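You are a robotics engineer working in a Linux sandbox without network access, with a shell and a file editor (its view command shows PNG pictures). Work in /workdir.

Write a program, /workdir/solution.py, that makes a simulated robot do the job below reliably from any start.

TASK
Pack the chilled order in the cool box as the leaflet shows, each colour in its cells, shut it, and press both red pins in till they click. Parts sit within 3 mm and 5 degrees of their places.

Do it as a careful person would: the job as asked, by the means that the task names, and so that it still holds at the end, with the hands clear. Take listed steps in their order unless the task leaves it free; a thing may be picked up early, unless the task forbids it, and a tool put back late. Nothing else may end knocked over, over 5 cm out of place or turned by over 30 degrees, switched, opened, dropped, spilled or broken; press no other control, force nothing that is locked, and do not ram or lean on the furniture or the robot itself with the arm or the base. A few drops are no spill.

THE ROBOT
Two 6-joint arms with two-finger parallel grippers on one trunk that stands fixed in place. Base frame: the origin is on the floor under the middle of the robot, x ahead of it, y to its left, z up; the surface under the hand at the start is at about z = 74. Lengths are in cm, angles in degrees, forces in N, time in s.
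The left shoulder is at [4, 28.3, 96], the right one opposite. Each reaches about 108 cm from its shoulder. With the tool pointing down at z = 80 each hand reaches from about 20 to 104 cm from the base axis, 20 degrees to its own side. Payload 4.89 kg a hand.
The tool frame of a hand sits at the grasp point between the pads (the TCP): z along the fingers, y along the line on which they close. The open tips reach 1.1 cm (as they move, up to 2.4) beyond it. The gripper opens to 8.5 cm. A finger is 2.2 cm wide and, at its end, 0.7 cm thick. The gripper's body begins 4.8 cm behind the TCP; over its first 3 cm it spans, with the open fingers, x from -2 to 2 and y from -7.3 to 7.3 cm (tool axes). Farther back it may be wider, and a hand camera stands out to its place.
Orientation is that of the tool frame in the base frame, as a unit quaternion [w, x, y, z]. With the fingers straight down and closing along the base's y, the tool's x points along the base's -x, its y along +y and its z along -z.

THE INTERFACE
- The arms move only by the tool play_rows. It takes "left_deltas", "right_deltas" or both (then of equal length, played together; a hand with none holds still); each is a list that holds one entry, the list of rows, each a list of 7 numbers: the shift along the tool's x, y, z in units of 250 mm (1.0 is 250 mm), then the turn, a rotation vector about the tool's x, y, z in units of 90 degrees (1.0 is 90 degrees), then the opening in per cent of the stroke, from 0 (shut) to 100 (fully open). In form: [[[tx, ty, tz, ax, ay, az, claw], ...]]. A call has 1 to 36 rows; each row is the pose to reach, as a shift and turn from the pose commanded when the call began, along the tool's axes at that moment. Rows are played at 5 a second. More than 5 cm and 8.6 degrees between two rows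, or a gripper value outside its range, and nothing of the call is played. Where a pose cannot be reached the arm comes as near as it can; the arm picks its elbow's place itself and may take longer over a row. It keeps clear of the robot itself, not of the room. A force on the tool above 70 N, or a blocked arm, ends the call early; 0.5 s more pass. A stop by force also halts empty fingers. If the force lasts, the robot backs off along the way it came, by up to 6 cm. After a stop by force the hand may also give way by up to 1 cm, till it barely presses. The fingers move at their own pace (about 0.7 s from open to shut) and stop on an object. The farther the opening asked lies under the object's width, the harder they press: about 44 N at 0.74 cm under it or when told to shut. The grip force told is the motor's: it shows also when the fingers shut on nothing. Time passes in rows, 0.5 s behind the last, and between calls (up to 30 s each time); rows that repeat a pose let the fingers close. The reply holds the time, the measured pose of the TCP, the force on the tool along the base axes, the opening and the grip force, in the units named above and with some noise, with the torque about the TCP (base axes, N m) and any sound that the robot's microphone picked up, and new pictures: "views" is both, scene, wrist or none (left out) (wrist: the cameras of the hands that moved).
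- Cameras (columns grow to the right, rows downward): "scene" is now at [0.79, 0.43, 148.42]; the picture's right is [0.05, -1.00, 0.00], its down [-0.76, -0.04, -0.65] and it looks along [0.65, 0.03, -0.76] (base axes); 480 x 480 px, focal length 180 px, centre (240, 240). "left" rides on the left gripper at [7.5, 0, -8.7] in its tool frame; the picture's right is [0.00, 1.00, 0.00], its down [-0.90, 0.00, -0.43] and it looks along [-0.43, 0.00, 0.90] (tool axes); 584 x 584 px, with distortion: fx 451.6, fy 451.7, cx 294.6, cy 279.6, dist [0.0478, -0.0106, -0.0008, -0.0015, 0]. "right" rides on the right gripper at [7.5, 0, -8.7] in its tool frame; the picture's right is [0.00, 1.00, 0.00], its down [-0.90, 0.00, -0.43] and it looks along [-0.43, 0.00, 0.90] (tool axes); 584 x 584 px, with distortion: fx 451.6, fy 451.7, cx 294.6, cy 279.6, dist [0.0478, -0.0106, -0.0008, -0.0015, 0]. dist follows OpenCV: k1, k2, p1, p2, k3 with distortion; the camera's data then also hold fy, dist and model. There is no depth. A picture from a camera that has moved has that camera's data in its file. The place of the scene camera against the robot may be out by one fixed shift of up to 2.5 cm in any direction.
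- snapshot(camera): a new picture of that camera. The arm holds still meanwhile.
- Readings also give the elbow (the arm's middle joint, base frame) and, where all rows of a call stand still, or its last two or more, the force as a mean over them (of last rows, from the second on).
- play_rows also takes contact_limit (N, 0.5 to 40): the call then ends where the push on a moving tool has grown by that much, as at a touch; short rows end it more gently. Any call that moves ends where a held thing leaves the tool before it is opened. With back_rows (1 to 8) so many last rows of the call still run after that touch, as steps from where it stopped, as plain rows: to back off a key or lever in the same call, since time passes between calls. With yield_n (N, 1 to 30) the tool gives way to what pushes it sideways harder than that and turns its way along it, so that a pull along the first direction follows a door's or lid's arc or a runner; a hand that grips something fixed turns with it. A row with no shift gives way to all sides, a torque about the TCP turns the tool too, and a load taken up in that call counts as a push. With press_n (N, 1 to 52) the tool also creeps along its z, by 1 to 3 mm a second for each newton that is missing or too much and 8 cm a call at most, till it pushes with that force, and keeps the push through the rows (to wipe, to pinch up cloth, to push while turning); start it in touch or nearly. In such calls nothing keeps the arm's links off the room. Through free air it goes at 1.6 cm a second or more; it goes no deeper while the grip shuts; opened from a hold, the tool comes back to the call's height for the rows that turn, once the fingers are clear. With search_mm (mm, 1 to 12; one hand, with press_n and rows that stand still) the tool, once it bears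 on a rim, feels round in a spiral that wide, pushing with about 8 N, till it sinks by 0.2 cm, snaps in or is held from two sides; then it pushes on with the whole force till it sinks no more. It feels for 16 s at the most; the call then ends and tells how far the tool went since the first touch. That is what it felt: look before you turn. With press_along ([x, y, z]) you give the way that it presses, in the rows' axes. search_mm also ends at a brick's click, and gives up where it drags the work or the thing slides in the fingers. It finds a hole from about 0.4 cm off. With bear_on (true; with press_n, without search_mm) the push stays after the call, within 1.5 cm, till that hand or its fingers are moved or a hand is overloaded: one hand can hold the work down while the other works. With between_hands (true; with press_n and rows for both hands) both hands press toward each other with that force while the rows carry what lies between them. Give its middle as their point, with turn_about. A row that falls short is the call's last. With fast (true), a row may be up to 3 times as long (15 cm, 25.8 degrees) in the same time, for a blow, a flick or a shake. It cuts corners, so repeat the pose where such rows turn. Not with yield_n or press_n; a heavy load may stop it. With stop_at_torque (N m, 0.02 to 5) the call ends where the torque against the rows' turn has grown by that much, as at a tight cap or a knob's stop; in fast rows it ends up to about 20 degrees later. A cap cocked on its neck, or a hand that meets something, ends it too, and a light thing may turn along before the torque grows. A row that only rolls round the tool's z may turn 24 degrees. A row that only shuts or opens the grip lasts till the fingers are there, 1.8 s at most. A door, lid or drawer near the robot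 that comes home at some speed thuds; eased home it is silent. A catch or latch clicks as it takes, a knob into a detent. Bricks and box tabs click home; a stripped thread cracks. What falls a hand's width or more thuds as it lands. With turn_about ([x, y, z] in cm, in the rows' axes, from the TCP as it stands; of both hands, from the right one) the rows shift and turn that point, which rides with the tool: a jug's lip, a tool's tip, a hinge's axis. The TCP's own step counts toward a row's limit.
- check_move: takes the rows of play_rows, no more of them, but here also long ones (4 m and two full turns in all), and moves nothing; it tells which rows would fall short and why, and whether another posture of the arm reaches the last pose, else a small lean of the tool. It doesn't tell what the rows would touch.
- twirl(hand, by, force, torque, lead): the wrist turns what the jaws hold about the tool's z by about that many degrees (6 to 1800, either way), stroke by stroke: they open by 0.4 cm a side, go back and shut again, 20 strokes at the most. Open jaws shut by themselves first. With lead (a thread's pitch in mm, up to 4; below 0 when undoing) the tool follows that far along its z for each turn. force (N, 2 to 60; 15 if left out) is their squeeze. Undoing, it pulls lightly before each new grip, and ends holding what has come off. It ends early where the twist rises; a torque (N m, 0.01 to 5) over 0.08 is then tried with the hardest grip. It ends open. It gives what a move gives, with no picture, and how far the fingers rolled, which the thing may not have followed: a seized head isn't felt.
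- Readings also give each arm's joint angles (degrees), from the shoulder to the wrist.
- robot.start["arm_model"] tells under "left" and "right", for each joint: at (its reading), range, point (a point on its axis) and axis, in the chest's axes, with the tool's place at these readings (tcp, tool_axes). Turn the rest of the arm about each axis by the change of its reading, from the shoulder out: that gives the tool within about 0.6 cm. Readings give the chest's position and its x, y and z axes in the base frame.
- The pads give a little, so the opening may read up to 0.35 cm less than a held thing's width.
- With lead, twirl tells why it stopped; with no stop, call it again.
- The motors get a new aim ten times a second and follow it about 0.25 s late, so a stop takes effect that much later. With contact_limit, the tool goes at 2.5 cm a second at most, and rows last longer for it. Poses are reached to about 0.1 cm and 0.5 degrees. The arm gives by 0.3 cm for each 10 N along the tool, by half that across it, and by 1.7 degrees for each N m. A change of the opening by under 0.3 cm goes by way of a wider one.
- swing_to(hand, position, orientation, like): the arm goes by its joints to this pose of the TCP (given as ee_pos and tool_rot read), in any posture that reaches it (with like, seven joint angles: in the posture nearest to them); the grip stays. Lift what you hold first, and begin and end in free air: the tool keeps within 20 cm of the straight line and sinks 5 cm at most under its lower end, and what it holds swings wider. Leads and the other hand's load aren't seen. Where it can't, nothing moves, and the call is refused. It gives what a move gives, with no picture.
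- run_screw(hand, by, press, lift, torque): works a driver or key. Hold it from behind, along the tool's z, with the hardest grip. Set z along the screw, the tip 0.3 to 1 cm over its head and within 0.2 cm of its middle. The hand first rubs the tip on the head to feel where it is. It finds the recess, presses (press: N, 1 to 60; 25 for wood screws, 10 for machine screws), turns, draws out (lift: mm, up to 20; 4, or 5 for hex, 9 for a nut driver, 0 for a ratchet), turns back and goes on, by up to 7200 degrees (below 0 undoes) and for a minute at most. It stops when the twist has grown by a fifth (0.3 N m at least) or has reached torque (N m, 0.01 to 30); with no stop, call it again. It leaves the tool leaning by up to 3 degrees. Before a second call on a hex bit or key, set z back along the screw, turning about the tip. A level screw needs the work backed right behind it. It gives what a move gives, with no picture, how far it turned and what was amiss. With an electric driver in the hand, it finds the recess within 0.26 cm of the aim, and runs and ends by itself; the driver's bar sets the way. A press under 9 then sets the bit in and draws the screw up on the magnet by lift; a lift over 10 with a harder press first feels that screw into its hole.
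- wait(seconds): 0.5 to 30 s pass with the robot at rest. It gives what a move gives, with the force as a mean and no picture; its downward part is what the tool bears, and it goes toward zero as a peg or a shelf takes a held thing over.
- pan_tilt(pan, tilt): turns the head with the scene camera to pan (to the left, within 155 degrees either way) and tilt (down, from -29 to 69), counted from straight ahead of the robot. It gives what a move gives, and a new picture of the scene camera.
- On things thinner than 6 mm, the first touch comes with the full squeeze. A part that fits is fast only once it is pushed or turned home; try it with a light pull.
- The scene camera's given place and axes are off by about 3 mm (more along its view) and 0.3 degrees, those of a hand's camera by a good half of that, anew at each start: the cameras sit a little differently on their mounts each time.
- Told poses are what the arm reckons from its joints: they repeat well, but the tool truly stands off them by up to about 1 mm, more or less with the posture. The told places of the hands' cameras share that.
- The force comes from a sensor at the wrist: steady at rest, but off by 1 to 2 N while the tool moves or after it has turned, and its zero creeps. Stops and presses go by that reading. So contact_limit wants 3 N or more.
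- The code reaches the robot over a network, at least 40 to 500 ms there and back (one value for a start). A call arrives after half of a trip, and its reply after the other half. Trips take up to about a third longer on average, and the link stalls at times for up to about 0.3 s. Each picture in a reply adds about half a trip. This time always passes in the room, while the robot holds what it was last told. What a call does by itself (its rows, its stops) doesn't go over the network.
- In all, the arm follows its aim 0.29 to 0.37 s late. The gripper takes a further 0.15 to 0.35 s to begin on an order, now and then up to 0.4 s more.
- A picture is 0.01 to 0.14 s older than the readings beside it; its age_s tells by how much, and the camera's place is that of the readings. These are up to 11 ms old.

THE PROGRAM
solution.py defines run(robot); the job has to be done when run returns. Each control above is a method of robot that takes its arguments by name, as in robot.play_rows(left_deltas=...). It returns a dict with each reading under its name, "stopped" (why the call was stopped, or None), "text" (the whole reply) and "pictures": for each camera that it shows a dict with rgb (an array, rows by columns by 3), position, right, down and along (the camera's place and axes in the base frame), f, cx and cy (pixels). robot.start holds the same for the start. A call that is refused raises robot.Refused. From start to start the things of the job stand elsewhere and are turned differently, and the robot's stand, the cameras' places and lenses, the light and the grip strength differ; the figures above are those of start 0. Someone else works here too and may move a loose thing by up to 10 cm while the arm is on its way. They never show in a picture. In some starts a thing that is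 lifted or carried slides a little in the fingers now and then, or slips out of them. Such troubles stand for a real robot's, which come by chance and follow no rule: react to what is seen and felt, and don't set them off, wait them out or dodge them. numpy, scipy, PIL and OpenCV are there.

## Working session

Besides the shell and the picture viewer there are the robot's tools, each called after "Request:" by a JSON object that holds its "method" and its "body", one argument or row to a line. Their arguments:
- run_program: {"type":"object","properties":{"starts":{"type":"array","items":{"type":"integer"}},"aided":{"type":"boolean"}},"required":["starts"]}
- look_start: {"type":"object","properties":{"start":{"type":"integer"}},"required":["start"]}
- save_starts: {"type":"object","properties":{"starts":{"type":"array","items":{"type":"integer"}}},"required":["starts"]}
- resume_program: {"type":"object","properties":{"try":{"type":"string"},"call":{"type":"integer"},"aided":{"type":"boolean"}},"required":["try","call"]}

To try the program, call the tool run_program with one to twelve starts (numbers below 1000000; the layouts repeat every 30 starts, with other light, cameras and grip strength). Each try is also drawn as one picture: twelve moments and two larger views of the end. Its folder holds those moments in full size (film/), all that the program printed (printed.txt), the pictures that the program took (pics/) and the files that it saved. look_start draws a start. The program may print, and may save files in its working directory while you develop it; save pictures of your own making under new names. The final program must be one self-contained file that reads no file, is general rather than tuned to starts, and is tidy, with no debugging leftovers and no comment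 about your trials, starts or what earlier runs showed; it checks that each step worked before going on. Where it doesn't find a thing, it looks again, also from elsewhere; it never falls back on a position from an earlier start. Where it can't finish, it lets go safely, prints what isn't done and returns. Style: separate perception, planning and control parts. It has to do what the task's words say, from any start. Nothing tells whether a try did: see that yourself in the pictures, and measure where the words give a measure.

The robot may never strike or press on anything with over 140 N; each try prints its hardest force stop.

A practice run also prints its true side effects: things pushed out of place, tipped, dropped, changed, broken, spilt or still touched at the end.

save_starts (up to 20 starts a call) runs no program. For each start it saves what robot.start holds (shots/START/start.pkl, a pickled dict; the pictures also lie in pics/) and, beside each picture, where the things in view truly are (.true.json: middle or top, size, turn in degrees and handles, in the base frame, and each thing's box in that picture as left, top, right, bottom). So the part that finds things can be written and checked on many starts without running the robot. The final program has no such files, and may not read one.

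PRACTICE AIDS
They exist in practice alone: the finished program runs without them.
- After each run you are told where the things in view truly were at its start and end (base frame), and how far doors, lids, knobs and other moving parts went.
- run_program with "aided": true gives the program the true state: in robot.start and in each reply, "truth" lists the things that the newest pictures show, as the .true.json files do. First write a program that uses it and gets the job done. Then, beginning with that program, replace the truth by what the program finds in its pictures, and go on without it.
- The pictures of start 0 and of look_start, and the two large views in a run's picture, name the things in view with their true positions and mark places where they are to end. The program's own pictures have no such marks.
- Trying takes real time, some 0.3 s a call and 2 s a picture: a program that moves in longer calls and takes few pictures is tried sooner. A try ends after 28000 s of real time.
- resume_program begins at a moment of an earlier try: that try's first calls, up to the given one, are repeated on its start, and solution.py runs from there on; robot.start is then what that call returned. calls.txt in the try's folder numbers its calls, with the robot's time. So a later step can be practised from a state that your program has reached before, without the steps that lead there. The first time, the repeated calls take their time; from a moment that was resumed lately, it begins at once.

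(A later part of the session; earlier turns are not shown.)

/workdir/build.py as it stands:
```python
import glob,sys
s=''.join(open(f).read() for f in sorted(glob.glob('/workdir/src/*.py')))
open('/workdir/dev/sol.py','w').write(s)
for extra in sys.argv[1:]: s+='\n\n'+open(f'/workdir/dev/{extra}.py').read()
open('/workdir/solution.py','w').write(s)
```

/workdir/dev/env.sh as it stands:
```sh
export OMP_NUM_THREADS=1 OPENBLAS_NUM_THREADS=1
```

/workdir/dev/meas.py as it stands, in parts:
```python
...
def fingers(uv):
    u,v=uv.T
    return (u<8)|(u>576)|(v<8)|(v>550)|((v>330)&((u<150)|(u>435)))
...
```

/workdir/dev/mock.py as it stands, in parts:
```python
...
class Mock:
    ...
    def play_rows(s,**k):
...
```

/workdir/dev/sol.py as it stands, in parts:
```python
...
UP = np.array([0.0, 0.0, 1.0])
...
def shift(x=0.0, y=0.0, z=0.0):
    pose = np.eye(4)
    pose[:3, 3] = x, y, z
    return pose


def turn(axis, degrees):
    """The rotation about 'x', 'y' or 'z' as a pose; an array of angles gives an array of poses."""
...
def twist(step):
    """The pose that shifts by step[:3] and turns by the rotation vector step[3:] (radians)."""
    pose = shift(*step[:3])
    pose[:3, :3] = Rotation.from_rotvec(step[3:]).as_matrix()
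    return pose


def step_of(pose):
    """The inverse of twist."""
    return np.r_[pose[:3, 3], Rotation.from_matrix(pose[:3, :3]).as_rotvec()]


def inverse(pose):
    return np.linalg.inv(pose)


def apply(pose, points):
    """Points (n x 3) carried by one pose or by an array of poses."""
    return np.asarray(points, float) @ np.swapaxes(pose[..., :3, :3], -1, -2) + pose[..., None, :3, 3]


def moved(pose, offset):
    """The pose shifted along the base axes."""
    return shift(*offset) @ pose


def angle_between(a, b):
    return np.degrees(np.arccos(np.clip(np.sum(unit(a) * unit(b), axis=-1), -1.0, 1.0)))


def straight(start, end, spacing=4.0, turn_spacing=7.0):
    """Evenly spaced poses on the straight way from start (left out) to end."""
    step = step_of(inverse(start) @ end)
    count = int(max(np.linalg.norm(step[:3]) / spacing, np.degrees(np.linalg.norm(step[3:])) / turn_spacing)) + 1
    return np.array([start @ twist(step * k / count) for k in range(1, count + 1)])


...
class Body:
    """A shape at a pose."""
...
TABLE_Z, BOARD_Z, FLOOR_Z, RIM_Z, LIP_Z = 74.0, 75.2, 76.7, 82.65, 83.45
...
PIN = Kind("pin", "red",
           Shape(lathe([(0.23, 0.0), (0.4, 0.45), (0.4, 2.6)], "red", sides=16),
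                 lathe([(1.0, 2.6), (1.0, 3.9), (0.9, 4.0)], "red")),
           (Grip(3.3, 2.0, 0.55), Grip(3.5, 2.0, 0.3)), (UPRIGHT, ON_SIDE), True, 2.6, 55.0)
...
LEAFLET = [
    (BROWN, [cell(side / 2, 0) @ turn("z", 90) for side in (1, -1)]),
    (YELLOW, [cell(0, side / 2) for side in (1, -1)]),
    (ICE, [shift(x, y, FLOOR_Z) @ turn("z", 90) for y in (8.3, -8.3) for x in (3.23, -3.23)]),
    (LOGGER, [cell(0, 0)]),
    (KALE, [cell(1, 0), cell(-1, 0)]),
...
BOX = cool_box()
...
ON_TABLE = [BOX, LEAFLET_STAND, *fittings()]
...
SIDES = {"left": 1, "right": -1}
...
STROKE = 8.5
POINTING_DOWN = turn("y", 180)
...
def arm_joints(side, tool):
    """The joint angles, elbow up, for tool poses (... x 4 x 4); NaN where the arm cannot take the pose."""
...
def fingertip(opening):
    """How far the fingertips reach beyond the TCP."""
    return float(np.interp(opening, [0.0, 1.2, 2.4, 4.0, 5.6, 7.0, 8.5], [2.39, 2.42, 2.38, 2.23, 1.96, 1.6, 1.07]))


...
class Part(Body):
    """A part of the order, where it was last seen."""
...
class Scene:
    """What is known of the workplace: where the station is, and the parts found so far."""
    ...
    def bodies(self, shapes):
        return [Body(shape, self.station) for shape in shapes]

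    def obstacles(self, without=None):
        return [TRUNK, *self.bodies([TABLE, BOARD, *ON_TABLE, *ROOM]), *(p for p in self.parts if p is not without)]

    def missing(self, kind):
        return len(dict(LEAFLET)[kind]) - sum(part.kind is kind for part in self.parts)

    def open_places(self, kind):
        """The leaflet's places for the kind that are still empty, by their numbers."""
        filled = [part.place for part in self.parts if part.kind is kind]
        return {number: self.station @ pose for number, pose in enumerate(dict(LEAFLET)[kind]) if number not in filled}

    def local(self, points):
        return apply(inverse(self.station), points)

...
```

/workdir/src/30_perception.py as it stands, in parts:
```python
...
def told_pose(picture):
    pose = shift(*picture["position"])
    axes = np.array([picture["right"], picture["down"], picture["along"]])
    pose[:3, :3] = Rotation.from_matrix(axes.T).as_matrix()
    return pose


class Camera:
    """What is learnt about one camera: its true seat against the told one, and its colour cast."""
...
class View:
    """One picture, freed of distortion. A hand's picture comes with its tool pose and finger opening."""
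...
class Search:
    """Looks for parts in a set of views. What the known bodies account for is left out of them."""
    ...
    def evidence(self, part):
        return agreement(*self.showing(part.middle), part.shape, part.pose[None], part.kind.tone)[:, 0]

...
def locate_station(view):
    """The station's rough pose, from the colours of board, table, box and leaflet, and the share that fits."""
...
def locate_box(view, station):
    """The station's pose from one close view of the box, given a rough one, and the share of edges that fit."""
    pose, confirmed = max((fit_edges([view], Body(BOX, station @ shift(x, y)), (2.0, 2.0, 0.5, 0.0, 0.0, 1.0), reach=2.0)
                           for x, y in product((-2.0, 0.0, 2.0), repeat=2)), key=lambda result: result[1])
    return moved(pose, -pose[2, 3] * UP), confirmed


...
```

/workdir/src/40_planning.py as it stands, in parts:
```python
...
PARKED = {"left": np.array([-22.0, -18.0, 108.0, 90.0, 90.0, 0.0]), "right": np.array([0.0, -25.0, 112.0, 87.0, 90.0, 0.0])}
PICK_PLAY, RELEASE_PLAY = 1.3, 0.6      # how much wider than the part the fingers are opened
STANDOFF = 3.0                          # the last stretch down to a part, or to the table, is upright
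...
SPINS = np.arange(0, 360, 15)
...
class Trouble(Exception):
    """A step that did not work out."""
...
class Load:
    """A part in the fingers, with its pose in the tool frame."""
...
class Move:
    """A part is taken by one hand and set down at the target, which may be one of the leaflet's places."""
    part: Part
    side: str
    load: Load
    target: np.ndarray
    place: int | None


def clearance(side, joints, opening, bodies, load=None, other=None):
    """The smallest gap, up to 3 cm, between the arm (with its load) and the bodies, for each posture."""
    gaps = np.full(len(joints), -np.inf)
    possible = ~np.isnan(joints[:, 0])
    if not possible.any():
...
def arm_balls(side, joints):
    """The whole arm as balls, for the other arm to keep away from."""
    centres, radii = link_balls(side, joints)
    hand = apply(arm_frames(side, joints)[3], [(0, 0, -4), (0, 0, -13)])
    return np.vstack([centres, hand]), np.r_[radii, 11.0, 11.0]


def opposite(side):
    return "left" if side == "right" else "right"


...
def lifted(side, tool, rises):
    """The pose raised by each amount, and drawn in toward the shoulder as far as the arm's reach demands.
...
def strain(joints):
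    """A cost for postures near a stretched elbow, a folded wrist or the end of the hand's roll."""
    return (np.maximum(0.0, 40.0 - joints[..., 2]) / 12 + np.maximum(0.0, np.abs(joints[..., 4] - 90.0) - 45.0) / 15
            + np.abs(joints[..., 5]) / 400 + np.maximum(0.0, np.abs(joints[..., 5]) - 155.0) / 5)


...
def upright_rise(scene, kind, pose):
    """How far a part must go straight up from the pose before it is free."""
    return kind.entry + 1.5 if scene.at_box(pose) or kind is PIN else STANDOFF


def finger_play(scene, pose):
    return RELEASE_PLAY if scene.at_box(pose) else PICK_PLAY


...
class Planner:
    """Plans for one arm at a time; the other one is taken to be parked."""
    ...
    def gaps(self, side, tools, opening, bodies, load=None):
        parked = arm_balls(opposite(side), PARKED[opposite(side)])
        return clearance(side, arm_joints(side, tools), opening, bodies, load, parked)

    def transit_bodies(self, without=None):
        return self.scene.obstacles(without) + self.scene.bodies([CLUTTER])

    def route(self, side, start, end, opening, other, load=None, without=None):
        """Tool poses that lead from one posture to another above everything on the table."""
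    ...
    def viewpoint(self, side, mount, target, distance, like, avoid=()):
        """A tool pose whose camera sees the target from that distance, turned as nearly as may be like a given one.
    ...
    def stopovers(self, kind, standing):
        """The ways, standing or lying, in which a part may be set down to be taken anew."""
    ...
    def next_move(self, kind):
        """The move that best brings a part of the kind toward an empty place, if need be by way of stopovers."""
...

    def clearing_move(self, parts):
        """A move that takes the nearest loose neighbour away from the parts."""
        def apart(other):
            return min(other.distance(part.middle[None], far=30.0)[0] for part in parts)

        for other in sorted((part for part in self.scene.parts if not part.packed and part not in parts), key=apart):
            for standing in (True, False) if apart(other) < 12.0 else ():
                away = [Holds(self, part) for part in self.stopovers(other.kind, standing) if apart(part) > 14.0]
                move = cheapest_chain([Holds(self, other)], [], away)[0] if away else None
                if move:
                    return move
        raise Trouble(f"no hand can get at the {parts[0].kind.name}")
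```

```bash
cd /workdir && . dev/env.sh && df -h /workdir | tail -1 && cat runs/005_start0/pics/010_left.json | head -c 700; cat > src/50_control.py <<'E'
# ======================================================================================
# Control: one arm with its gripper and camera
# ======================================================================================

MOST_ROWS = 36
TOUCH = 5.0                 # the push that counts as a touch
SIDE_GIVE = 0.015           # how far the arm gives to a side force, per newton


class Arm:
    """Moves one arm and keeps its latest readings."""

    def __init__(self, robot, side):
        self.robot, self.side = robot, side
        self.opening = STROKE   # as asked for
        self.load = None
        self.camera = Camera()
        self.read(robot.start)
        self.mount = inverse(self.tool) @ told_pose(robot.start["pictures"][side])
        self.station = None     # the station's pose as this hand finds it

    def read(self, reply):
        w, x, y, z = reply[f"{self.side}_tool_rot"]
        self.tool = shift(*reply[f"{self.side}_ee_pos"])
        self.tool[:3, :3] = Rotation.from_quat([x, y, z, w]).as_matrix()
        self.joints = np.delete(reply[f"{self.side}_joint angles"], 2)
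        self.force = np.array(reply[f"{self.side}_contact_force"])
        self.width = reply[f"{self.side}_grip_width"]
        self.reply = reply

    def play(self, poses, look=False, **options):
        """Plays the tool poses as rows. Returns whether a touch that was asked for ended them."""
        batches = np.array_split(poses, -(-len(poses) // MOST_ROWS))
        for batch in batches:
            steps = [step_of(inverse(self.tool) @ pose) for pose in batch]
            rows = [[*map(float, step[:3] / 25), *map(float, step[3:] / (np.pi / 2)), 100 * self.opening / STROKE]
                    for step in steps]
            if look and batch is batches[-1]:
                options["views"] = "wrist"
            try:
                self.read(self.robot.play_rows(**{f"{self.side}_deltas": [rows]}, **options))
            except self.robot.Refused as refusal:
                raise Trouble(f"the {self.side} arm refused to move: {refusal}")
            stopped = self.reply["stopped"]
            if stopped and "as much as was asked" in stopped:
                return True
            if stopped:
                raise Trouble(f"the {self.side} arm stopped: {stopped}")
        return False

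    def follow(self, poses, look=False):
        """Plays poses that lead through free air."""
        self.play([*poses, poses[-1]], look)
        if np.linalg.norm(self.tool[:3, 3] - poses[-1][:3, 3]) > 1.0:
            raise Trouble(f"the {self.side} arm fell short")

    def glide(self, *corners, spacing=2.0, look=False):
        """Goes straight from corner to corner."""
        self.follow(np.vstack([straight(a, b, spacing) for a, b in zip((self.tool, *corners), corners)]), look)

    def feel(self, start, end, spacing, limit=TOUCH):
        """Goes slowly along a line. Returns whether the tool touched something on the way."""
        return self.play([*straight(self.tool, start), *straight(start, end, spacing)], contact_limit=limit)

    def set_fingers(self, opening):
        self.opening = opening
        self.play([self.tool] * 3)

    def view(self):
        """The picture that came with the last move, or else a new one."""
        pictures = self.reply.pop("pictures", None) or {}
        if self.side not in pictures:
            pictures = self.robot.snapshot(camera=self.side)["pictures"]
        return View(pictures[self.side], self.camera, self.tool, self.width)

    def lower(self, tool):
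        """Lowers the load to a pose, following the side forces that guide it. Returns how much too high it rests."""
        start, free = moved(tool, (self.tool[2, 3] - tool[2, 3]) * UP), self.force
        limit = TOUCH
        for _ in range(6):
            touched = self.feel(start, moved(start, (tool[2, 3] - 0.35 - start[2, 3]) * UP), 0.25, limit)
            short = self.tool[2, 3] - tool[2, 3]
            if not touched or short < 0.2:
                break
            push = (self.force - free) * (1, 1, 0)
            start = moved(self.tool, SIDE_GIVE * push)
            limit += 1.5
        return short


E
cat > src/60_job.py <<'E'
# ======================================================================================
# The job
# ======================================================================================

# Looks as (point in the station frame, distance, heading of the hand).
BOX_LOOKS = {"left": [((0, 0, 82), 28, heading) for heading in (0, -70, -140, 70)],
             "right": [((0, -5, 82), 28, heading) for heading in (30, 100, 160, -40)]}
TABLE_LOOKS = {"left": [((x, y, BOARD_Z), 42, heading) for x, y, heading in (
                   (-27, 8, 0), (-24, 36, 0), (-4, 32, 0), (-10, 28, -80), (-28, 14, -80))],
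               "right": [((x, y, BOARD_Z), 42, heading) for x, y, heading in (
                   (-4, -42, -80), (12, -36, -10), (-4, -46, -20), (-26, -42, -10), (-28, -14, 0), (-8, -26, 0),
                   (4, -32, 80), (-20, -28, 80))]}
SPARE_MOVES = 14            # for each step of the leaflet, beyond one for each part


class Packer:
    """Does the job, step by step."""

    def __init__(self, robot):
        self.robot = robot
        self.arms = {side: Arm(robot, side) for side in SIDES}
        self.scene = Scene(self.find_station())
        self.planner = Planner(self.scene)

    # ---- getting about

    def go(self, arm, joints, look=False):
        other = self.arms[opposite(arm.side)]
        arm.follow(self.planner.route(arm.side, arm.joints, joints, arm.opening if arm.load is None else arm.width,
                                      arm_balls(other.side, other.joints), arm.load), look)

    def park(self, arm):
        if np.abs(arm.joints - PARKED[arm.side]).max() > 3.0:
            arm.opening = STROKE
            self.go(arm, PARKED[arm.side])

    def travel(self, arm, tool):
        """Takes the hand to a pose above the things on the table and returns the view from there."""
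        self.park(self.arms[opposite(arm.side)])
        self.go(arm, arm_joints(arm.side, tool), look=True)
        return arm.view()

    def way_out(self, arm, tool, opening, load=None, without=None):
        way = self.planner.way_out(arm.side, tool, opening, load, without)
        if way is None:
            raise Trouble(f"the {arm.side} hand has no room")
        return way

    def withdraw(self, arm):
        """Raises the hand from wherever it is until it can travel freely."""
        opening = arm.opening if arm.load is None else arm.width
        poses = lifted(arm.side, arm.tool, np.arange(0.0, 30.0))
        free = np.flatnonzero(self.planner.gaps(arm.side, poses, opening, self.planner.transit_bodies(), arm.load) > 1.0)
        if len(free) and free[0] > 0:
            arm.follow(poses[1:free[0] + 1])

    # ---- looking

    def look(self, arm, point, distance, like, avoid=()):
        """A list with a view of the point, which is empty if the hand cannot get one."""
        tool = self.planner.viewpoint(arm.side, arm.mount, point, distance, like, avoid)
        arm.opening = STROKE
        return [] if tool is None else [self.travel(arm, tool)]

    def looks(self, arm, listed, turned=0):
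        return [view for point, distance, heading in listed for view in self.look(
            arm, apply(self.scene.station, [point])[0], distance, turn("z", heading + turned) @ POINTING_DOWN)]

    def find_station(self):
        picture = self.robot.start["pictures"]["scene"]
        for pan, tilt in ((0, 45), (-20, 40), (20, 40), (0, 30)):
            station, share = locate_station(View(picture, Camera()))
            if share > 0.5:
                return station
            picture = self.robot.pan_tilt(pan=pan, tilt=tilt)["pictures"]["scene"]
        raise Trouble("the cool box is not to be seen")

    def find_box(self, arm):
        for heading in (0, -40, 40, 0):
            for view in self.looks(arm, [((-3, 0, 82), 34, heading)]):
                self.scene.station, confirmed = locate_box(view, self.scene.station)
                if confirmed > 0.85:
                    return
        raise Trouble("the cool box is not to be made out")

    def calibrate(self, arm):
        views = []
        for turned in (0, 30, -30):
            views += self.looks(arm, BOX_LOOKS[arm.side], turned)
            if len(views) > 2:
                arm.station, confirmed = calibrate(views, self.scene.station)
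                if confirmed > 0.8:
                    return views
        raise Trouble(f"the {arm.side} hand's camera does not agree with itself")

    def prepare(self):
        """Finds the box, tunes both hands' cameras on it and finds all the parts."""
        left, right = self.arms.values()
        self.park(right)
        self.find_box(left)
        views = []
        for arm in (left, right):
            views += self.calibrate(arm) + self.looks(arm, TABLE_LOOKS[arm.side])
        self.scene.station = left.station @ twist(step_of(inverse(left.station) @ right.station) / 2)
        self.survey(views)

    def survey(self, views):
        """Brings the parts up to date from the views, and looks all over the table as long as any are missing."""
        update_parts(self.scene, views)
        for turned, side in product((40, -40), ("right", "left")):
            if any(self.scene.missing(kind) for kind, _ in LEAFLET):
                views = views + self.looks(self.arms[side], TABLE_LOOKS[side], turned)
                update_parts(self.scene, views)

    def look_around(self, arm, point):
        """Looks anew at the things around a point."""
        views = []
        for _ in range(3):
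            views += self.look(arm, point, 38, arm.tool, [point - view.eye for view in views])
        self.survey(views)

    # ---- handling

    def aim_at(self, part, views):
        """Measures the part anew. It is trouble if it is not where the plan has it."""
        pose = measure_part(self.scene, part, views)
        if pose is None:
            raise Trouble(f"the {part.kind.name} is not where it was")
        change = np.linalg.norm(apply(pose, part.shape.corners) - apply(part.pose, part.shape.corners), axis=1).max()
        part.pose = pose
        if change > 0.7:
            raise Trouble(f"the {part.kind.name} has moved")

    def pick(self, move):
        arm, part, load = self.arms[move.side], move.part, move.load
        arm.opening = load.grip.width + finger_play(self.scene, part.pose)
        _, top = self.way_out(arm, move.grasp, arm.opening, None, part)
        views = [self.travel(arm, top)]
        self.aim_at(part, views)
        arm.glide(moved(move.grasp, STANDOFF * UP), look=True)
        self.aim_at(part, views + [arm.view()])
        corner, top = self.way_out(arm, move.grasp, load.grip.width, load, part)
        if arm.feel(moved(move.grasp, STANDOFF * UP), move.grasp, 0.5):
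            raise Trouble(f"the fingers met something on the way to the {part.kind.name}")
        arm.set_fingers(0.0)
        if not -0.6 < arm.width - load.grip.width < 0.3:
            arm.set_fingers(load.grip.width + finger_play(self.scene, part.pose))
            raise Trouble(f"the fingers did not close on the {part.kind.name}")
        self.scene.parts.remove(part)
        arm.load = load
        arm.glide(corner, top, spacing=1.2)

    def place(self, move):
        arm, scene, kind = self.arms[move.side], self.scene, move.part.kind
        _, top = self.way_out(arm, move.target @ inverse(arm.load.in_hand), arm.width, arm.load)
        view = self.travel(arm, top)
        in_hand = measure_load(scene, view, kind, arm.load.grip, arm.load.in_hand)
        if in_hand is None:
            raise Trouble(f"the {kind.name} is not in the fingers as it was")
        arm.load = Load(kind, arm.load.grip, in_hand)
        target = move.target
        if move.place is not None:
            arm.station = measure_box(scene, view, arm.station, Body(kind.shape, arm.tool @ in_hand))
            target = arm.station @ inverse(scene.station) @ target
        tool = target @ inverse(in_hand)
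        corner = moved(tool, upright_rise(scene, kind, target) * UP)
        arm.glide(moved(corner, top[:3, 3] * UP - corner[:3, 3] * UP), corner)
        short = arm.lower(tool)
        if short > 0.3 and kind is not PIN:
            raise Trouble(f"the {kind.name} did not go down into its place")
        self.release(arm, move.target, move.place)
        arm.glide(moved(arm.tool, STANDOFF * UP), top, look=True)
        arm.view()

    def release(self, arm, pose, place=None):
        part = Part(arm.load.kind, pose)
        part.place = place
        arm.set_fingers(arm.load.grip.width + finger_play(self.scene, pose))
        arm.load = None
        self.scene.parts.append(part)

    def recover(self, move):
        """Frees the hand after a move that went wrong, and finds out how things lie."""
        arm = self.arms[move.side]
        point = arm.tool[:3, 3] * (1, 1, 0) + BOARD_Z * UP
        if arm.load is not None and (arm.width < arm.load.grip.width - 0.6):
            arm.load = None
        self.withdraw(arm)
        if arm.load is not None:
            self.place(self.planner.move_aside(arm.side, arm.load))
        self.look_around(arm, point)

    def pack(self, kind):
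        """Brings all parts of a kind into their places."""
        for _ in range(len(dict(LEAFLET)[kind]) + SPARE_MOVES):
            if not self.scene.open_places(kind):
                return
            move = self.planner.next_move(kind)
            try:
                self.pick(move)
                self.place(move)
            except Trouble as trouble:
                print(f"Looking again, as {trouble}.")
                self.recover(move)
        raise Trouble(f"the {kind.name} would not go into its place")

    def finish(self):
        for arm in self.arms.values():
            self.withdraw(arm)
            self.park(arm)


def run(robot):
    packer = Packer(robot)
    try:
        packer.prepare()
        for kind, _ in LEAFLET:
            packer.pack(kind)
    except Trouble as trouble:
        print(f"Not done: {trouble}.")
    packer.finish()
E
python3 - <<'E'
p='/workdir/src/30_perception.py'; s=open(p).read()
s=s.rstrip('\n')+'''


def measure_part(scene, part, views):
    """The part's pose from close views, or None if they do not show it about where it is thought to be."""
    screens = [body for body in scene.bodies(ON_TABLE) + scene.parts if body is not part]
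    pose, confirmed = fit_edges(views, part, (0.3, 0.3, 0.08, 0.5, 0.5, 5.0), screens)
    _, shown, bare = Search(scene, views, screens).evidence(Part(part.kind, pose))
    return pose if confirmed > 0.45 and bare < 0.1 + 0.4 * shown else None


def measure_load(scene, view, kind, grip, in_hand):
    """The pose of a held part in the tool frame, or None if the view does not show it in the fingers."""
    pads = view.tool @ shift(z=fingertip(grip.width) - grip.depth)
    pose, confirmed = fit_edges([view], Body(kind.shape, view.tool @ in_hand), (0.15, 0.03, 0.15, 0.2, 3.0, 0.2), pivot=pads)
    return inverse(view.tool) @ pose if confirmed > 0.4 else None


def measure_box(scene, view, station, held):
    """The station's pose as this view has it."""
    pose, confirmed = fit_edges([view], Body(BOX, station), (0.1, 0.1, 0.05, 0.0, 0.0, 0.25), [held, *scene.parts], 0.3)
    return pose if confirmed > 0.6 else station


'''
open(p,'w').write(s)
p='/workdir/src/40_planning.py'; s=open(p).read()
s=s.replace('''    place: int | None

''','''    place: int | None

    @property
    def grasp(self):
        return self.part.pose @ inverse(self.load.in_hand)

''')
s=s.replace('''    def clearing_move(self, parts):''','''    def move_aside(self, side, load):
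        """A move that sets a held part down out of the way, standing if it can be."""
        for standing in (True, False):
            parts = [Part(load.kind, spot.pose @ turn("z", spin)) for spot in self.stopovers(load.kind, standing)
                     for spin in (SPINS if load.kind.is_round else (0, 180))]
            tools = np.array([part.pose @ inverse(load.in_hand) for part in parts]).reshape(-1, 4, 4)
            cost = angle_between(tools[:, :3, 2], -UP) / 35 + strain(arm_joints(side, tools))
            cost[~(self.gaps(side, tools, load.grip.width + PICK_PLAY, self.scene.obstacles()) > 0.05)] = np.inf
            for k in np.argsort(cost)[:np.isfinite(cost).sum()]:
                if self.way_out(side, tools[k], load.grip.width + PICK_PLAY, load):
                    return Move(parts[k], side, load, parts[k].pose, None)
        raise Trouble(f"there is no place to set the {load.kind.name} down")

    def clearing_move(self, parts):''')
open(p,'w').write(s)
E
cat > dev/hook.py <<'E'
# ---- dev logging
import pickle as _pk, time as _t, traceback as _tb, sys as _sys
np.set_printoptions(precision=2,suppress=True,linewidth=200)
class _L:
    calls=0; t=0; f=None; recs=[]; packer=None; depth=0; states={}
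def _log(*a):
    if _L.f is None: _L.f=open('log.txt','w')
    print('[%d %.0f]'%(_L.calls,_L.t),*a,file=_L.f,flush=True)
class _R:
    def __init__(s,r): s._r=r; s.start=r.start; s.Refused=r.Refused
    def __getattr__(s,n):
        f=getattr(s._r,n)
        def g(**k):
            _L.calls+=1; r=f(**k); _L.t=r.get('t',_L.t) or _L.t
            for p in (r.get('pictures') or {}).values(): p['call']=_L.calls
            if r.get('truth') is not None and r.get('pictures'): _L.recs.append(dict(tag='truth',call=_L.calls,truth=r['truth']))
            extra=[l for l in r.get('text','').split('\n') if l and not l.startswith(('t:','left','right','chest','head','stopped'))]
            if n=='play_rows':
                side='left' if 'left_deltas' in k else 'right'; o={a:b for a,b in k.items() if 'deltas' not in a and a!='views'}
                if o or r['stopped'] or extra:
                    _log('   .',side[0],len(k[side+'_deltas'][0]),o,np.array(r[side+'_ee_pos']),'F',np.array(r[side+'_contact_force']),'M',np.array(r[side+'_ft_torque']),'w',r[side+'_grip_width'],r[side+'_grasp_force'],
                         (r['stopped'] or '').replace('the force on the tool changed by as much as was asked; the commanded pose now lies on the row\'s line, as far along as the tool got','TOUCH'),*extra)
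            return r
        return g
def _d(a,b):
    s=step_of(inverse(a)@b); return 'd(%.2f %.2f %.2f|%.1f %.1f %.1f)'%(*s[:3],*np.degrees(s[3:]))
def _state():
    p=_L.packer
    return dict(station=p.scene.station,parts=[(q.kind.name,q.pose,q.place) for q in p.scene.parts],
        arms={s:dict(correction=a.camera.correction,cast=a.camera.cast,station=a.station,mount=a.mount,opening=a.opening,
                     load=a.load and (a.load.kind.name,a.load.kind.grips.index(a.load.grip),a.load.in_hand)) for s,a in p.arms.items()})
_vi=View.__init__
def _vinit(s,picture,camera,tool=None,opening=STROKE):
    _vi(s,picture,camera,tool,opening); s.call=picture.get('call',0)
    if tool is not None:
        side=next(k for k,a in _L.packer.arms.items() if a.camera is camera)
        _L.recs.append(dict(tag='view',call=s.call,side=side,tool=tool,opening=opening,state=_state(),by=[f.name for f in _tb.extract_stack()[-7:-1]]))
View.__init__=_vinit
_fe=fit_edges
def fit_edges(views,body,*a,**k):
    pose,q=_fe(views,body,*a,**k); by=_sys._getframe(1).f_code.co_name
    if by.startswith(('measure','check')):
        P=k.get('pivot'); P=shift(*body.middle) if P is None else P
        _log('  ',by,'q%.2f'%q,_d(P,pose@inverse(body.pose)@P))
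    return pose,q
def _wrap(cls,name,fmt=None):
    f=getattr(cls,name)
    def g(s,*a,**k):
        if fmt: _log(name,fmt(s,*a,**k))
        try: return f(s,*a,**k)
        except Trouble as e:
            if not hasattr(e,'logged'): e.logged=1; _log('TROUBLE',name,e)
            raise
    setattr(cls,name,g)
def _mv(s,m):
    U=m.target@inverse(m.load.in_hand)
    return f"{m.part.kind.name} {m.side} at{s.scene.local([m.part.middle])[0]} tilt{m.part.tilt:.0f} grip{m.part.kind.grips.index(m.load.grip)} slant{angle_between(m.grasp[:3,2],-UP):.0f}/{angle_between(U[:3,2],-UP):.0f} -> {m.place} {s.scene.local([m.target[:3,3]])[0]}"
def _pick(s,m):
    _L.recs.append(dict(tag='pick',call=_L.calls,state=_state())); return _mv(s,m)
_wrap(Packer,'pick',_pick); _wrap(Packer,'place',lambda s,m:'w%.2f'%s.arms[m.side].width); _wrap(Packer,'recover',lambda s,m:''); _wrap(Packer,'pack',lambda s,k:k.name); _wrap(Packer,'prepare')
_wrap(Arm,'lower',lambda s,t:'to %s from %s F %s'%(t[:3,3],s.tool[:3,3],s.force))
_up=update_parts
def update_parts(scene,views,*a,**k):
    t=_t.process_time(); old=list(scene.parts); _up(scene,views,*a,**k)
    _log('update',len(views),'views %.1fs'%(_t.process_time()-t),'missing',[kd.name for kd,_ in LEAFLET if scene.missing(kd)],
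         'gone',[(p.kind.name,scene.local([p.middle])[0]) for p in old if p not in scene.parts],'new',[(p.kind.name,scene.local([p.middle])[0],round(p.tilt)) for p in scene.parts if p not in old and old])
_pi=Packer.__init__
def _pinit(s,robot):
    _L.packer=s; _pi(s,robot)
Packer.__init__=_pinit
_run=run
def run(robot):
    try: _run(_R(robot))
    except Exception: _log(_tb.format_exc()); print(_tb.format_exc()[-600:])
    _log('END'); _pk.dump(_L.recs,open('recs.pkl','wb'))
E
python3 build.py hook && python3 -c "import solution"
```

```text
/dev/vda        252G  2.4G   79G   3% /
{"position": [75.08, 25.13, 115.07], "right": [0.9401, -0.3407, 0.0036], "down": [-0.0605, -0.1564, 0.9859], "along": [-0.3354, -0.927, -0.1677], "f": 451.6, "cx": 294.6, "cy": 279.6, "fy": 451.7, "dist": [0.0478, -0.0106, -0.0008, -0.0015, 0], "model": "radial", "age_s": 0.015}
```

```bash
cd /workdir && . dev/env.sh && sed -i 's/self.play(\[\*poses, poses\[-1\]\], look)/self.play([*poses, *[poses[-1]] * (1 + look)], look)/' src/50_control.py && grep -n "1 + look" src/50_control.py && python3 build.py hook
```

```text
53:        self.play([*poses, *[poses[-1]] * (1 + look)], look)
```

Request:
{"method": "run_program", "body": {
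  "starts": [0,1,2,4],
  "aided": true
}}

```text
start 0: the program ran to its end; ended at 605 s after 199 calls; force stops 0; side effects: none; picture: runs/008_start0/film.png
truly, at the start (base frame, cm): cool box lid middle [55.7, 37.1, 78.8], turned 180.0 degrees; ice block middle [47.8, 5.6, 78.5], turned 44.0 degrees; ice block middle [45.3, -5.6, 76.8], turned -81.0 degrees; ice block middle [91.9, -28.7, 75.0], turned -105.0 degrees; ice block middle [45.8, -14.4, 78.5], turned 177.0 degrees; brown grid strip middle [60.3, 20.5, 77.7], turned -90.0 degrees; yellow grid strip middle [60.3, 4.0, 77.7], turned -90.0 degrees; brown grid strip middle [55.3, 20.5, 77.7], turned -90.0 degrees; yellow grid strip middle [55.3, 4.0, 77.7], turned -90.0 degrees; carrot juice bottle middle [79.6, -12.1, 79.6], turned 158.0 degrees; kale juice bottle middle [72.0, -8.7, 79.6], turned 138.0 degrees; carrot juice bottle middle [52.2, -10.0, 79.6], turned -76.0 degrees; beet juice bottle middle [63.8, -19.7, 79.6], turned 174.0 degrees; temperature logger middle [55.8, -39.7, 75.7], turned -180.0 degrees; beet juice bottle middle [51.8, -21.3, 79.6], turned 39.0 degrees; carrot juice bottle middle [75.1, -19.7, 79.6], turned -175.0 degrees
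truly, at the end (base frame, cm): cool box lid middle [55.7, 37.1, 78.8], turned 180.0 degrees; ice block middle [77.6, 20.3, 81.3], turned 90.0 degrees; ice block middle [71.3, 3.7, 81.3], turned -90.0 degrees; ice block middle [71.2, 20.5, 81.3], turned -90.0 degrees; ice block middle [77.7, 3.8, 81.3], turned 90.0 degrees; brown grid strip middle [76.5, 12.1, 79.3], turned -90.0 degrees; yellow grid strip middle [74.4, 10.0, 79.3], turned 0.0 degrees; brown grid strip middle [72.3, 12.1, 79.3], turned -90.0 degrees; yellow grid strip middle [74.4, 14.2, 79.3], turned 0.0 degrees; carrot juice bottle middle [79.6, -12.1, 79.6], turned 158.0 degrees; kale juice bottle middle [70.2, 12.2, 81.2], turned 153.0 degrees; carrot juice bottle middle [52.2, -10.0, 79.6], turned -76.0 degrees; beet juice bottle middle [63.8, -19.7, 79.6], turned 174.0 degrees; temperature logger middle [74.4, 12.0, 81.1], turned -60.0 degrees; beet juice bottle middle [51.8, -21.3, 79.6], turned 39.0 degrees; carrot juice bottle middle [75.1, -19.7, 79.6], turned -175.0 degrees
Looking again, as the kale juice did not go down into its place.
Not done: the kale juice did not go down into its place.

start 1: the program ran to its end; ended at 927 s after 285 calls; force stops 0; side effects: none; picture: runs/008_start1/film.png
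truly, at the start (base frame, cm): cool box lid middle [73.7, 32.3, 78.8], turned -179.0 degrees; ice block middle [67.4, -16.6, 79.7], turned -16.0 degrees; ice block middle [72.3, -40.0, 78.5], turned -68.0 degrees; ice block middle [92.2, -45.3, 75.0], turned -166.0 degrees; ice block middle [61.8, -32.1, 79.7], turned -90.0 degrees; brown grid strip middle [65.3, 15.5, 77.7], turned -90.0 degrees; yellow grid strip middle [65.3, -1.0, 77.7], turned -90.0 degrees; brown grid strip middle [60.3, 15.5, 77.7], turned -90.0 degrees; yellow grid strip middle [60.3, -1.0, 77.7], turned -90.0 degrees; carrot juice bottle middle [53.5, -8.9, 78.4], turned 106.0 degrees; kale juice bottle middle [79.1, -33.6, 79.6], turned -62.0 degrees; carrot juice bottle middle [71.4, -23.7, 79.6], turned -90.0 degrees; beet juice bottle middle [92.8, -37.1, 78.4], turned 18.0 degrees; temperature logger middle [49.8, -31.5, 75.7], turned -91.0 degrees; beet juice bottle middle [54.2, -21.7, 78.4], turned 93.0 degrees; carrot juice bottle middle [98.0, -28.1, 75.8], turned 92.0 degrees
truly, at the end (base frame, cm): cool box lid middle [79.2, 7.0, 86.4], turned 90.0 degrees; seal pin middle [64.4, -10.4, 77.2], turned -20.0 degrees; seal pin middle [79.2, -6.8, 83.7], turned 104.0 degrees
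Looking again, as the pin is not in the fingers as it was.
Not done: the pin is not in the fingers as it was.

start 2: the program ran to its end; ended at 225 s after 69 calls; force stops 0; side effects: none; picture: runs/008_start2/film.png
truly, at the start (base frame, cm): cool box lid middle [53.0, 27.3, 78.8], turned -12.0 degrees; ice block middle [37.9, -14.1, 75.0], turned 16.0 degrees; ice block middle [84.1, -29.2, 78.5], turned -80.0 degrees; ice block middle [87.1, -44.9, 75.0], turned -5.0 degrees; ice block middle [49.4, -46.8, 79.7], turned 19.0 degrees; brown grid strip middle [55.3, 5.5, 77.7], turned -90.0 degrees; yellow grid strip middle [55.3, -11.0, 77.7], turned -90.0 degrees; brown grid strip middle [50.3, 5.5, 77.7], turned -90.0 degrees; yellow grid strip middle [50.3, -11.0, 77.7], turned -90.0 degrees; carrot juice bottle middle [46.5, -10.1, 79.6], turned -154.0 degrees; kale juice bottle middle [76.5, -24.6, 79.6], turned -14.0 degrees; carrot juice bottle middle [75.7, -40.8, 79.6], turned -98.0 degrees; beet juice bottle middle [68.7, -43.5, 79.6], turned -109.0 degrees; temperature logger middle [55.2, -39.3, 79.5], turned -17.0 degrees; beet juice bottle middle [41.8, -29.1, 78.4], turned -40.0 degrees; carrot juice bottle middle [75.8, -33.7, 79.6], turned -90.0 degrees
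truly, at the end (base frame, cm): cool box lid middle [53.0, 27.3, 78.8], turned -12.0 degrees; ice block middle [37.9, -14.1, 75.0], turned 16.0 degrees; ice block middle [84.1, -29.2, 78.5], turned -80.0 degrees; ice block middle [87.1, -44.9, 75.0], turned -5.0 degrees; ice block middle [49.4, -46.8, 79.7], turned 19.0 degrees; brown grid strip middle [71.5, -3.1, 83.0], turned -90.0 degrees; yellow grid strip middle [58.4, -9.2, 77.2], turned -91.0 degrees; brown grid strip middle [67.3, -2.9, 79.3], turned -90.0 degrees; yellow grid strip middle [50.3, -11.0, 77.7], turned -90.0 degrees; carrot juice bottle middle [46.5, -10.1, 79.6], turned -154.0 degrees; kale juice bottle middle [76.5, -24.6, 79.6], turned -14.0 degrees; carrot juice bottle middle [75.7, -40.8, 79.6], turned -98.0 degrees; beet juice bottle middle [68.7, -43.5, 79.6], turned -109.0 degrees; temperature logger middle [55.2, -39.3, 79.5], turned -17.0 degrees; beet juice bottle middle [41.8, -29.1, 78.4], turned -40.0 degrees; carrot juice bottle middle [75.8, -33.7, 79.6], turned -90.0 degrees
Looking again, as the yellow strip did not go down into its place.
Not done: the yellow strip did not go down into its place.

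start 4: the program ran to its end; ended at 822 s after 267 calls; force stops 0; side effects: none; picture: runs/008_start4/film.png
truly, at the start (base frame, cm): cool box lid middle [63.8, 38.9, 78.8], turned -28.0 degrees; ice block middle [66.8, -22.1, 79.7], turned -178.0 degrees; ice block middle [40.8, -20.8, 75.0], turned -40.0 degrees; ice block middle [48.4, -46.1, 78.5], turned 37.0 degrees; ice block middle [75.7, -37.0, 79.7], turned -137.0 degrees; brown grid strip middle [55.3, 10.5, 77.7], turned -90.0 degrees; yellow grid strip middle [55.3, -6.0, 77.7], turned -90.0 degrees; brown grid strip middle [50.3, 10.5, 77.7], turned -90.0 degrees; yellow grid strip middle [50.3, -6.0, 77.7], turned -90.0 degrees; carrot juice bottle middle [63.1, -37.5, 79.6], turned -174.0 degrees; kale juice bottle middle [61.0, -31.3, 79.6], turned 20.0 degrees; carrot juice bottle middle [46.5, -38.3, 79.6], turned -12.0 degrees; beet juice bottle middle [39.4, -30.2, 75.8], turned -88.0 degrees; temperature logger middle [84.1, -30.2, 78.3], turned 168.0 degrees; beet juice bottle middle [58.5, -22.8, 79.6], turned 117.0 degrees; carrot juice bottle middle [83.4, -38.4, 78.4], turned 13.0 degrees
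truly, at the end (base frame, cm): cool box lid middle [69.3, 2.0, 86.4], turned -90.0 degrees; seal pin middle [69.4, 15.8, 83.9], turned -62.0 degrees; seal pin middle [69.3, -11.8, 83.8], turned -46.0 degrees
Looking again, as the beet juice has moved.
```

```bash
cd /workdir
cut -c1-210 runs/008_start4/log.txt | head -120
```

```text
[24 80] update 21 views 7.4s missing [] gone [] new []
[24 80] pack brown strip
[24 80] pick brown strip right at[-19.03   8.5   77.63] tilt0 grip0 slant0/0 -> 1 [-2.1  0.  76.7]
[25 92]    measure_part q0.93 d(0.12 -0.04 0.00|0.1 -0.0 0.1)
[26 94]    measure_part q0.89 d(0.00 0.03 -0.00|0.0 -0.0 0.0)
[27 96]    . r 7 {'contact_limit': 5.0} [50.35 10.4  80.82] F [ 0.4 -0.1  0.3] M [-0.01  0.06  0.  ] w 1.63 0.0 
[29 101] place w0.29
[30 103]    measure_load q0.93 d(-0.01 -0.04 0.01|-0.0 0.1 -0.1)
[30 103]    measure_box q0.97 d(-0.03 -0.01 -0.05|0.0 0.0 0.0)
[31 105] lower to [67.17  1.91 82.34] from [67.21  1.96 88.83] F [0.3 0.  0.4]
[32 108]    . r 29 {'contact_limit': 5.0} [67.22  1.93 87.01] F [-0.3  0.1 -0.3] M [-0.04 -0.04  0.  ] w 0.29 18.1 stopped in row 11 (right hand): TOUCH
[33 114]    . r 22 {'contact_limit': 6.5} [67.21  1.86 82.42] F [-0.1 -0.4  1.6] M [0.08 0.04 0.02] w 0.29 18.0 stopped in row 22 (right hand): TOUCH
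[35 117] pick brown strip right at[-14.04   8.5   77.64] tilt0 grip0 slant0/0 -> 0 [ 2.1 -0.  76.7]
[36 120]    measure_part q0.93 d(0.13 -0.01 -0.00|0.1 -0.2 0.2)
[37 122]    measure_part q0.88 d(0.01 -0.00 -0.01|0.1 0.0 0.0)
[38 124]    . r 8 {'contact_limit': 5.0} [55.39 10.45 80.85] F [ 0.2 -0.2  0.3] M [0.03 0.03 0.  ] w 1.6 0.1 
[40 129] place w0.29
[41 131]    measure_load q0.96 d(0.00 -0.06 0.08|-0.0 -0.1 -0.0)
[41 131]    measure_box q0.92 d(0.04 -0.00 0.02|0.0 0.0 -0.1)
[42 133] lower to [71.39  1.93 82.42] from [71.41  1.9  88.91] F [-0.1 -0.4  0. ]
[43 140]    . r 29 {'contact_limit': 5.0} [71.4   1.92 82.49] F [-0.1 -0.3  0.9] M [0.05 0.03 0.01] w 0.29 18.0 stopped in row 29 (right hand): TOUCH
[45 143] pack yellow strip
[45 143] pick yellow strip left at[-18.92  -8.01  77.63] tilt0 grip0 slant0/0 -> 0 [ 0.   2.1 76.7]
[47 152]    measure_part q1.00 d(-0.17 0.03 0.01|-0.1 -0.1 -0.1)
[48 154]    measure_part q1.00 d(0.01 0.02 0.01|-0.0 -0.1 0.0)
[49 157]    . l 7 {'contact_limit': 5.0} [50.26 -6.12 80.81] F [-0.6  0.5  0.4] M [-0.07 -0.08 -0.01] w 1.6 0.1 
[51 162] place w0.29
[52 165]    measure_load q0.95 d(0.15 -0.01 -0.03|-0.0 1.0 -0.1)
[52 165]    measure_box q0.97 d(0.02 -0.03 -0.01|0.0 0.0 -0.1)
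[53 167] lower to [69.33  4.03 82.35] from [69.31  4.02 88.81] F [-2.9  1.5 -2.2]
[54 174]    . l 29 {'contact_limit': 5.0} [69.29  4.02 82.44] F [0.4 0.  0.2] M [ 0.    0.06 -0.01] w 0.29 17.9 stopped in row 29 (left hand): TOUCH
[56 178] pick yellow strip left at[-13.95  -7.99  77.71] tilt0 grip0 slant0/0 -> 1 [ 0.  -2.1 76.7]
[57 182]    measure_part q1.00 d(-0.13 0.04 -0.00|-0.0 -0.0 -0.5)
[58 184]    measure_part q1.00 d(0.00 -0.00 -0.02|-0.0 -0.1 0.0)
[59 186]    . l 8 {'contact_limit': 5.0} [55.18 -6.03 80.91] F [-0.1 -0.5  0.2] M [ 0.07 -0.02  0.01] w 1.6 0.0 
[61 191] place w0.29
[62 195]    measure_load q0.98 d(0.09 -0.02 0.06|-0.0 0.4 -0.1)
[62 195]    measure_box q0.93 d(-0.06 0.02 -0.01|0.0 0.0 0.2)
[63 196] lower to [69.23 -0.14 82.43] from [69.18 -0.15 88.98] F [-1.4  0.9 -2.6]
[64 203]    . l 29 {'contact_limit': 5.0} [69.27 -0.1  82.56] F [-0.7  0.2  1.2] M [-0.02 -0.12 -0.01] w 0.29 18.0 stopped in row 29 (left hand): TOUCH
[66 207] pack ice block
[66 207] pick ice block right at[-20.8  -48.12  78.43] tilt0 grip0 slant0/0 -> 2 [ 3.23 -8.3  76.7 ]
[68 215]    measure_part q0.90 d(-0.03 0.03 0.05|-0.1 -0.0 0.2)
[69 217]    measure_part q0.89 d(-0.01 0.03 0.04|-0.1 -0.0 -0.1)
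[70 219]    . r 7 {'contact_limit': 5.0} [ 48.42 -46.08  83.26] F [-0.5 -0.2  0.4] M [ 0.01 -0.06  0.03] w 3.4 0.1 
[72 225] place w2.11
[73 229]    measure_load q0.73 d(0.02 -0.06 0.03|-0.0 -0.0 -0.0)
[73 229]    measure_box q0.94 d(-0.04 -0.02 0.00|0.0 0.0 0.2)
[74 230] lower to [72.58 -6.32 86.02] from [72.58 -6.37 94.32] F [-1.4  3.5 -0.3]
[75 239]    . r 36 {'contact_limit': 5.0} [72.59 -6.26 86.05] F [0.1 0.3 0.8] M [0.07 0.03 0.02] w 2.08 22.1 stopped in row 36 (right hand): TOUCH
[77 243] pick ice block right at[  6.5  -39.03  79.69] tilt0 grip0 slant0/0 -> 3 [-3.23 -8.3  76.7 ]
[78 246]    measure_part q0.95 d(-0.07 0.08 0.04|-0.2 -0.2 0.0)
[79 248]    measure_part q0.97 d(-0.01 0.01 0.06|-0.2 -0.2 -0.1)
[80 250]    . r 8 {'contact_limit': 5.0} [ 75.66 -36.95  84.6 ] F [0.  0.  0.1] M [-0.02 -0.01  0.  ] w 3.44 0.0 
[82 255] place w2.08
[83 258]    measure_load q0.75 d(0.01 -0.05 0.11|-0.1 0.4 -0.0)
[83 258]    measure_box q0.96 d(0.01 0.03 0.02|0.0 0.0 -0.0)
[84 260] lower to [66.11 -6.32 86.11] from [66.18 -6.37 94.38] F [-1.5  3.1 -0.7]
[85 268]    . r 36 {'contact_limit': 5.0} [66.12 -6.26 86.2 ] F [0.3 0.  0.4] M [ 0.03  0.03 -0.01] w 2.08 22.8 stopped in row 36 (right hand): TOUCH
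[87 272] pick ice block right at[ -2.42 -24.13  79.67] tilt0 grip0 slant0/0 -> 0 [ 3.23  8.3  76.7 ]
[88 276]    measure_part q0.85 d(-0.01 -0.05 0.04|-0.1 0.0 0.3)
[89 278]    measure_part q0.84 d(0.00 -0.02 0.05|0.1 0.1 -0.1)
[90 280]    . r 7 {'contact_limit': 5.0} [ 66.82 -22.17  84.5 ] F [-0.2  0.1  0.5] M [ 0.01 -0.06  0.  ] w 3.44 0.0 
[92 285] place w2.11
[93 289]    measure_load q0.67 d(-0.10 -0.06 0.05|0.0 -0.2 -0.0)
[93 289]    measure_box q0.94 d(-0.01 -0.03 -0.02|0.0 0.0 -0.1)
[94 290] lower to [72.43 10.28 86.03] from [72.47 10.27 94.24] F [ 2.1 -5.8 -1.3]
[95 298]    . r 36 {'contact_limit': 5.0} [72.46 10.35 86.09] F [-0.3  0.1  0.3] M [-0.04 -0.02 -0.01] w 2.11 22.7 stopped in row 36 (right hand): TOUCH
[97 302] pick ice block right at[-28.4  -22.84  75.02] tilt90 grip2 slant15/75 -> None [-36.96 -10.86  73.92]
[98 310]    measure_part q0.92 d(0.01 -0.00 0.01|-0.2 0.0 0.1)
[99 313]    measure_part q0.88 d(-0.02 -0.00 0.01|-0.1 -0.0 0.0)
[100 315]    . r 8 {'contact_limit': 5.0} [ 39.63 -22.93  76.4 ] F [ 0.2 -0.3  0.4] M [0.03 0.   0.02] w 6.88 0.0 
[102 321] place w5.59
[103 326]    measure_load q0.91 d(0.12 -0.02 0.15|-0.0 -0.1 0.0)
[104 329] lower to [33.31 -9.9  80.85] from [33.22 -9.85 83.82] F [ -1.  -10.   -1.3]
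[105 333]    . r 15 {'contact_limit': 5.0} [33.36 -9.95 81.  ] F [ 0.3 -0.3  0.8] M [ 0.01 -0.05 -0.06] w 5.59 22.9 stopped in row 15 (right hand): TOUCH
[107 337] pick ice block right at[-36.96 -10.86  78.44] tilt0 grip0 slant0/0 -> 1 [-3.23  8.3  76.7 ]
[108 342]    measure_part q0.91 d(0.06 -0.16 0.00|0.1 -0.1 0.1)
[109 344]    measure_part q0.80 d(0.01 -0.01 0.03|0.0 -0.0 0.0)
[110 346]    . r 7 {'contact_limit': 5.0} [32.36 -9.15 83.29] F [-0.3  0.1  0.1] M [ 0.   -0.05 -0.01] w 3.44 0.0 
[112 352] place w2.08
[113 355]    measure_load q0.76 d(-0.08 -0.07 -0.01|-0.0 -0.1 -0.1)
[113 355]    measure_box q0.97 d(0.01 0.01 0.03|0.0 0.0 0.0)
[114 357] lower to [66.   10.28 86.  ] from [66.02 10.3  94.23] F [ 0.7 -2.6 -1.5]
[115 365]    . r 36 {'contact_limit': 5.0} [65.89 10.31 86.05] F [0.2 0.  1. ] M [-0.01  0.03 -0.01] w 2.08 23.1 stopped in row 36 (right hand): TOUCH
[117 369] pack temperature logger
[117 369] pick temperature logger right at[ 14.88 -32.25  78.26] tilt0 grip0 slant0/0 -> 0 [ 0.  -0.  76.7]
[118 374]    measure_part q0.97 d(-0.01 0.03 0.02|-0.0 0.1 -0.1)
[119 375]    measure_part q0.97 d(-0.01 0.01 0.02|-0.0 0.0 -0.3)
[120 378]    . r 8 {'contact_limit': 5.0} [ 84.15 -30.18  83.42] F [-0.3  0.4  0.4] M [-0.04 -0.07  0.  ] w 3.72 0.1 
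[122 383] place w2.35
[123 387]    measure_load q0.58 d(0.03 -0.02 0.02|0.1 0.5 -0.0)
[123 387]    measure_box q0.92 d(0.01 0.01 -0.03|0.0 0.0 0.0)
[124 388] lower to [69.33  1.95 86.09] from [69.38  1.91 92.6 ] F [-0.7  2.2  0.4]
[125 395]    . r 29 {'contact_limit': 5.0} [69.36  1.99 86.24] F [ 0.3  0.3 -0.1] M [-0.04  0.    0.01] w 2.35 22.8 stopped in row 29 (right hand): TOUCH
[127 399] pack kale juice
[127 399] pick kale juice right at[-13.49 -32.05  79.53] tilt0 grip0 slant0/0 -> 1 [-4.2  0.  76.7]
[128 404]    measure_part q0.83 d(-0.04 0.00 0.04|0.1 0.3 0.2)
[129 406]    measure_part q0.87 d(-0.02 0.00 0.04|0.1 0.0 0.2)
[130 408]    . r 8 {'contact_limit': 5.0} [ 55.78 -30.23  84.78] F [-0.1  0.4  0.7] M [-0.06 -0.02 -0.02] w 3.72 0.1 
[132 413] place w2.40
[133 416]    measure_load q0.70 d(0.04 -0.01 -0.06|-0.1 -0.2 0.0)
[133 416]    measure_box q0.94 d(0.01 0.00 -0.00|0.0 0.0 0.0)
[134 418] lower to [65.17  1.96 86.21] from [65.19  1.94 92.75] F [-0.7  1.9 -0.2]
[135 425]    . r 29 {'contact_limit': 5.0} [65.11  1.9  86.37] F [0.3 0.  0.2] M [ 0.05 -0.01  0.01] w 2.4 22.9 stopped in row 29 (right hand): TOUCH
[137 429] pick kale juice right at[ -8.24 -33.34  79.56] tilt0 grip0 slant0/0 -> 0 [ 4.2 -0.  76.7]
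[138 433]    measure_part q0.84 d(-0.03 0.01 0.02|-0.0 0.2 -0.1)
[139 434]    measure_part q0.84 d(-0.01 0.00 0.03|0.0 0.0 -0.0)
[140 437]    . r 7 {'contact_limit': 5.0} [ 61.05 -31.39  84.84] F [ 0.1  0.1 -0.4] M [0.   0.01 0.01] w 3.67 0.1 
[142 442] place w2.40
[143 445]    measure_load q0.73 d(0.04 -0.00 -0.00|-0.2 0.2 0.0)
[143 445]    measure_box q0.93 d(-0.01 -0.03 0.01|0.0 0.0 -0.1)
[144 446] lower to [73.55  1.93 86.28] from [73.54  1.91 92.84] F [-0.3  1.4 -0.6]
[145 453]    . r 29 {'contact_limit': 5.0} [73.64  1.93 86.4 ] F [0.  0.6 0.3] M [-0.04 -0.03  0.01] w 2.4 22.2 stopped in row 29 (right hand): TOUCH
[147 458] pack beet juice
[147 458] pick beet juice right at[-10.71 -24.84  79.52] tilt0 grip0 slant0/0 -> 0 [ 0.   4.2 76.7]
[148 462]    measure_part q0.88 d(-0.04 0.02 0.02|-0.1 0.2 -0.1)
[149 464]    measure_part q0.88 d(-0.00 0.00 0.01|-0.0 0.0 -0.4)
[150 466]    . r 8 {'contact_limit': 5.0} [ 58.54 -22.89  84.7 ] F [0.  0.2 0.1] M [-0.04  0.   -0.01] w 3.67 0.1 
[152 471] place w2.40
```

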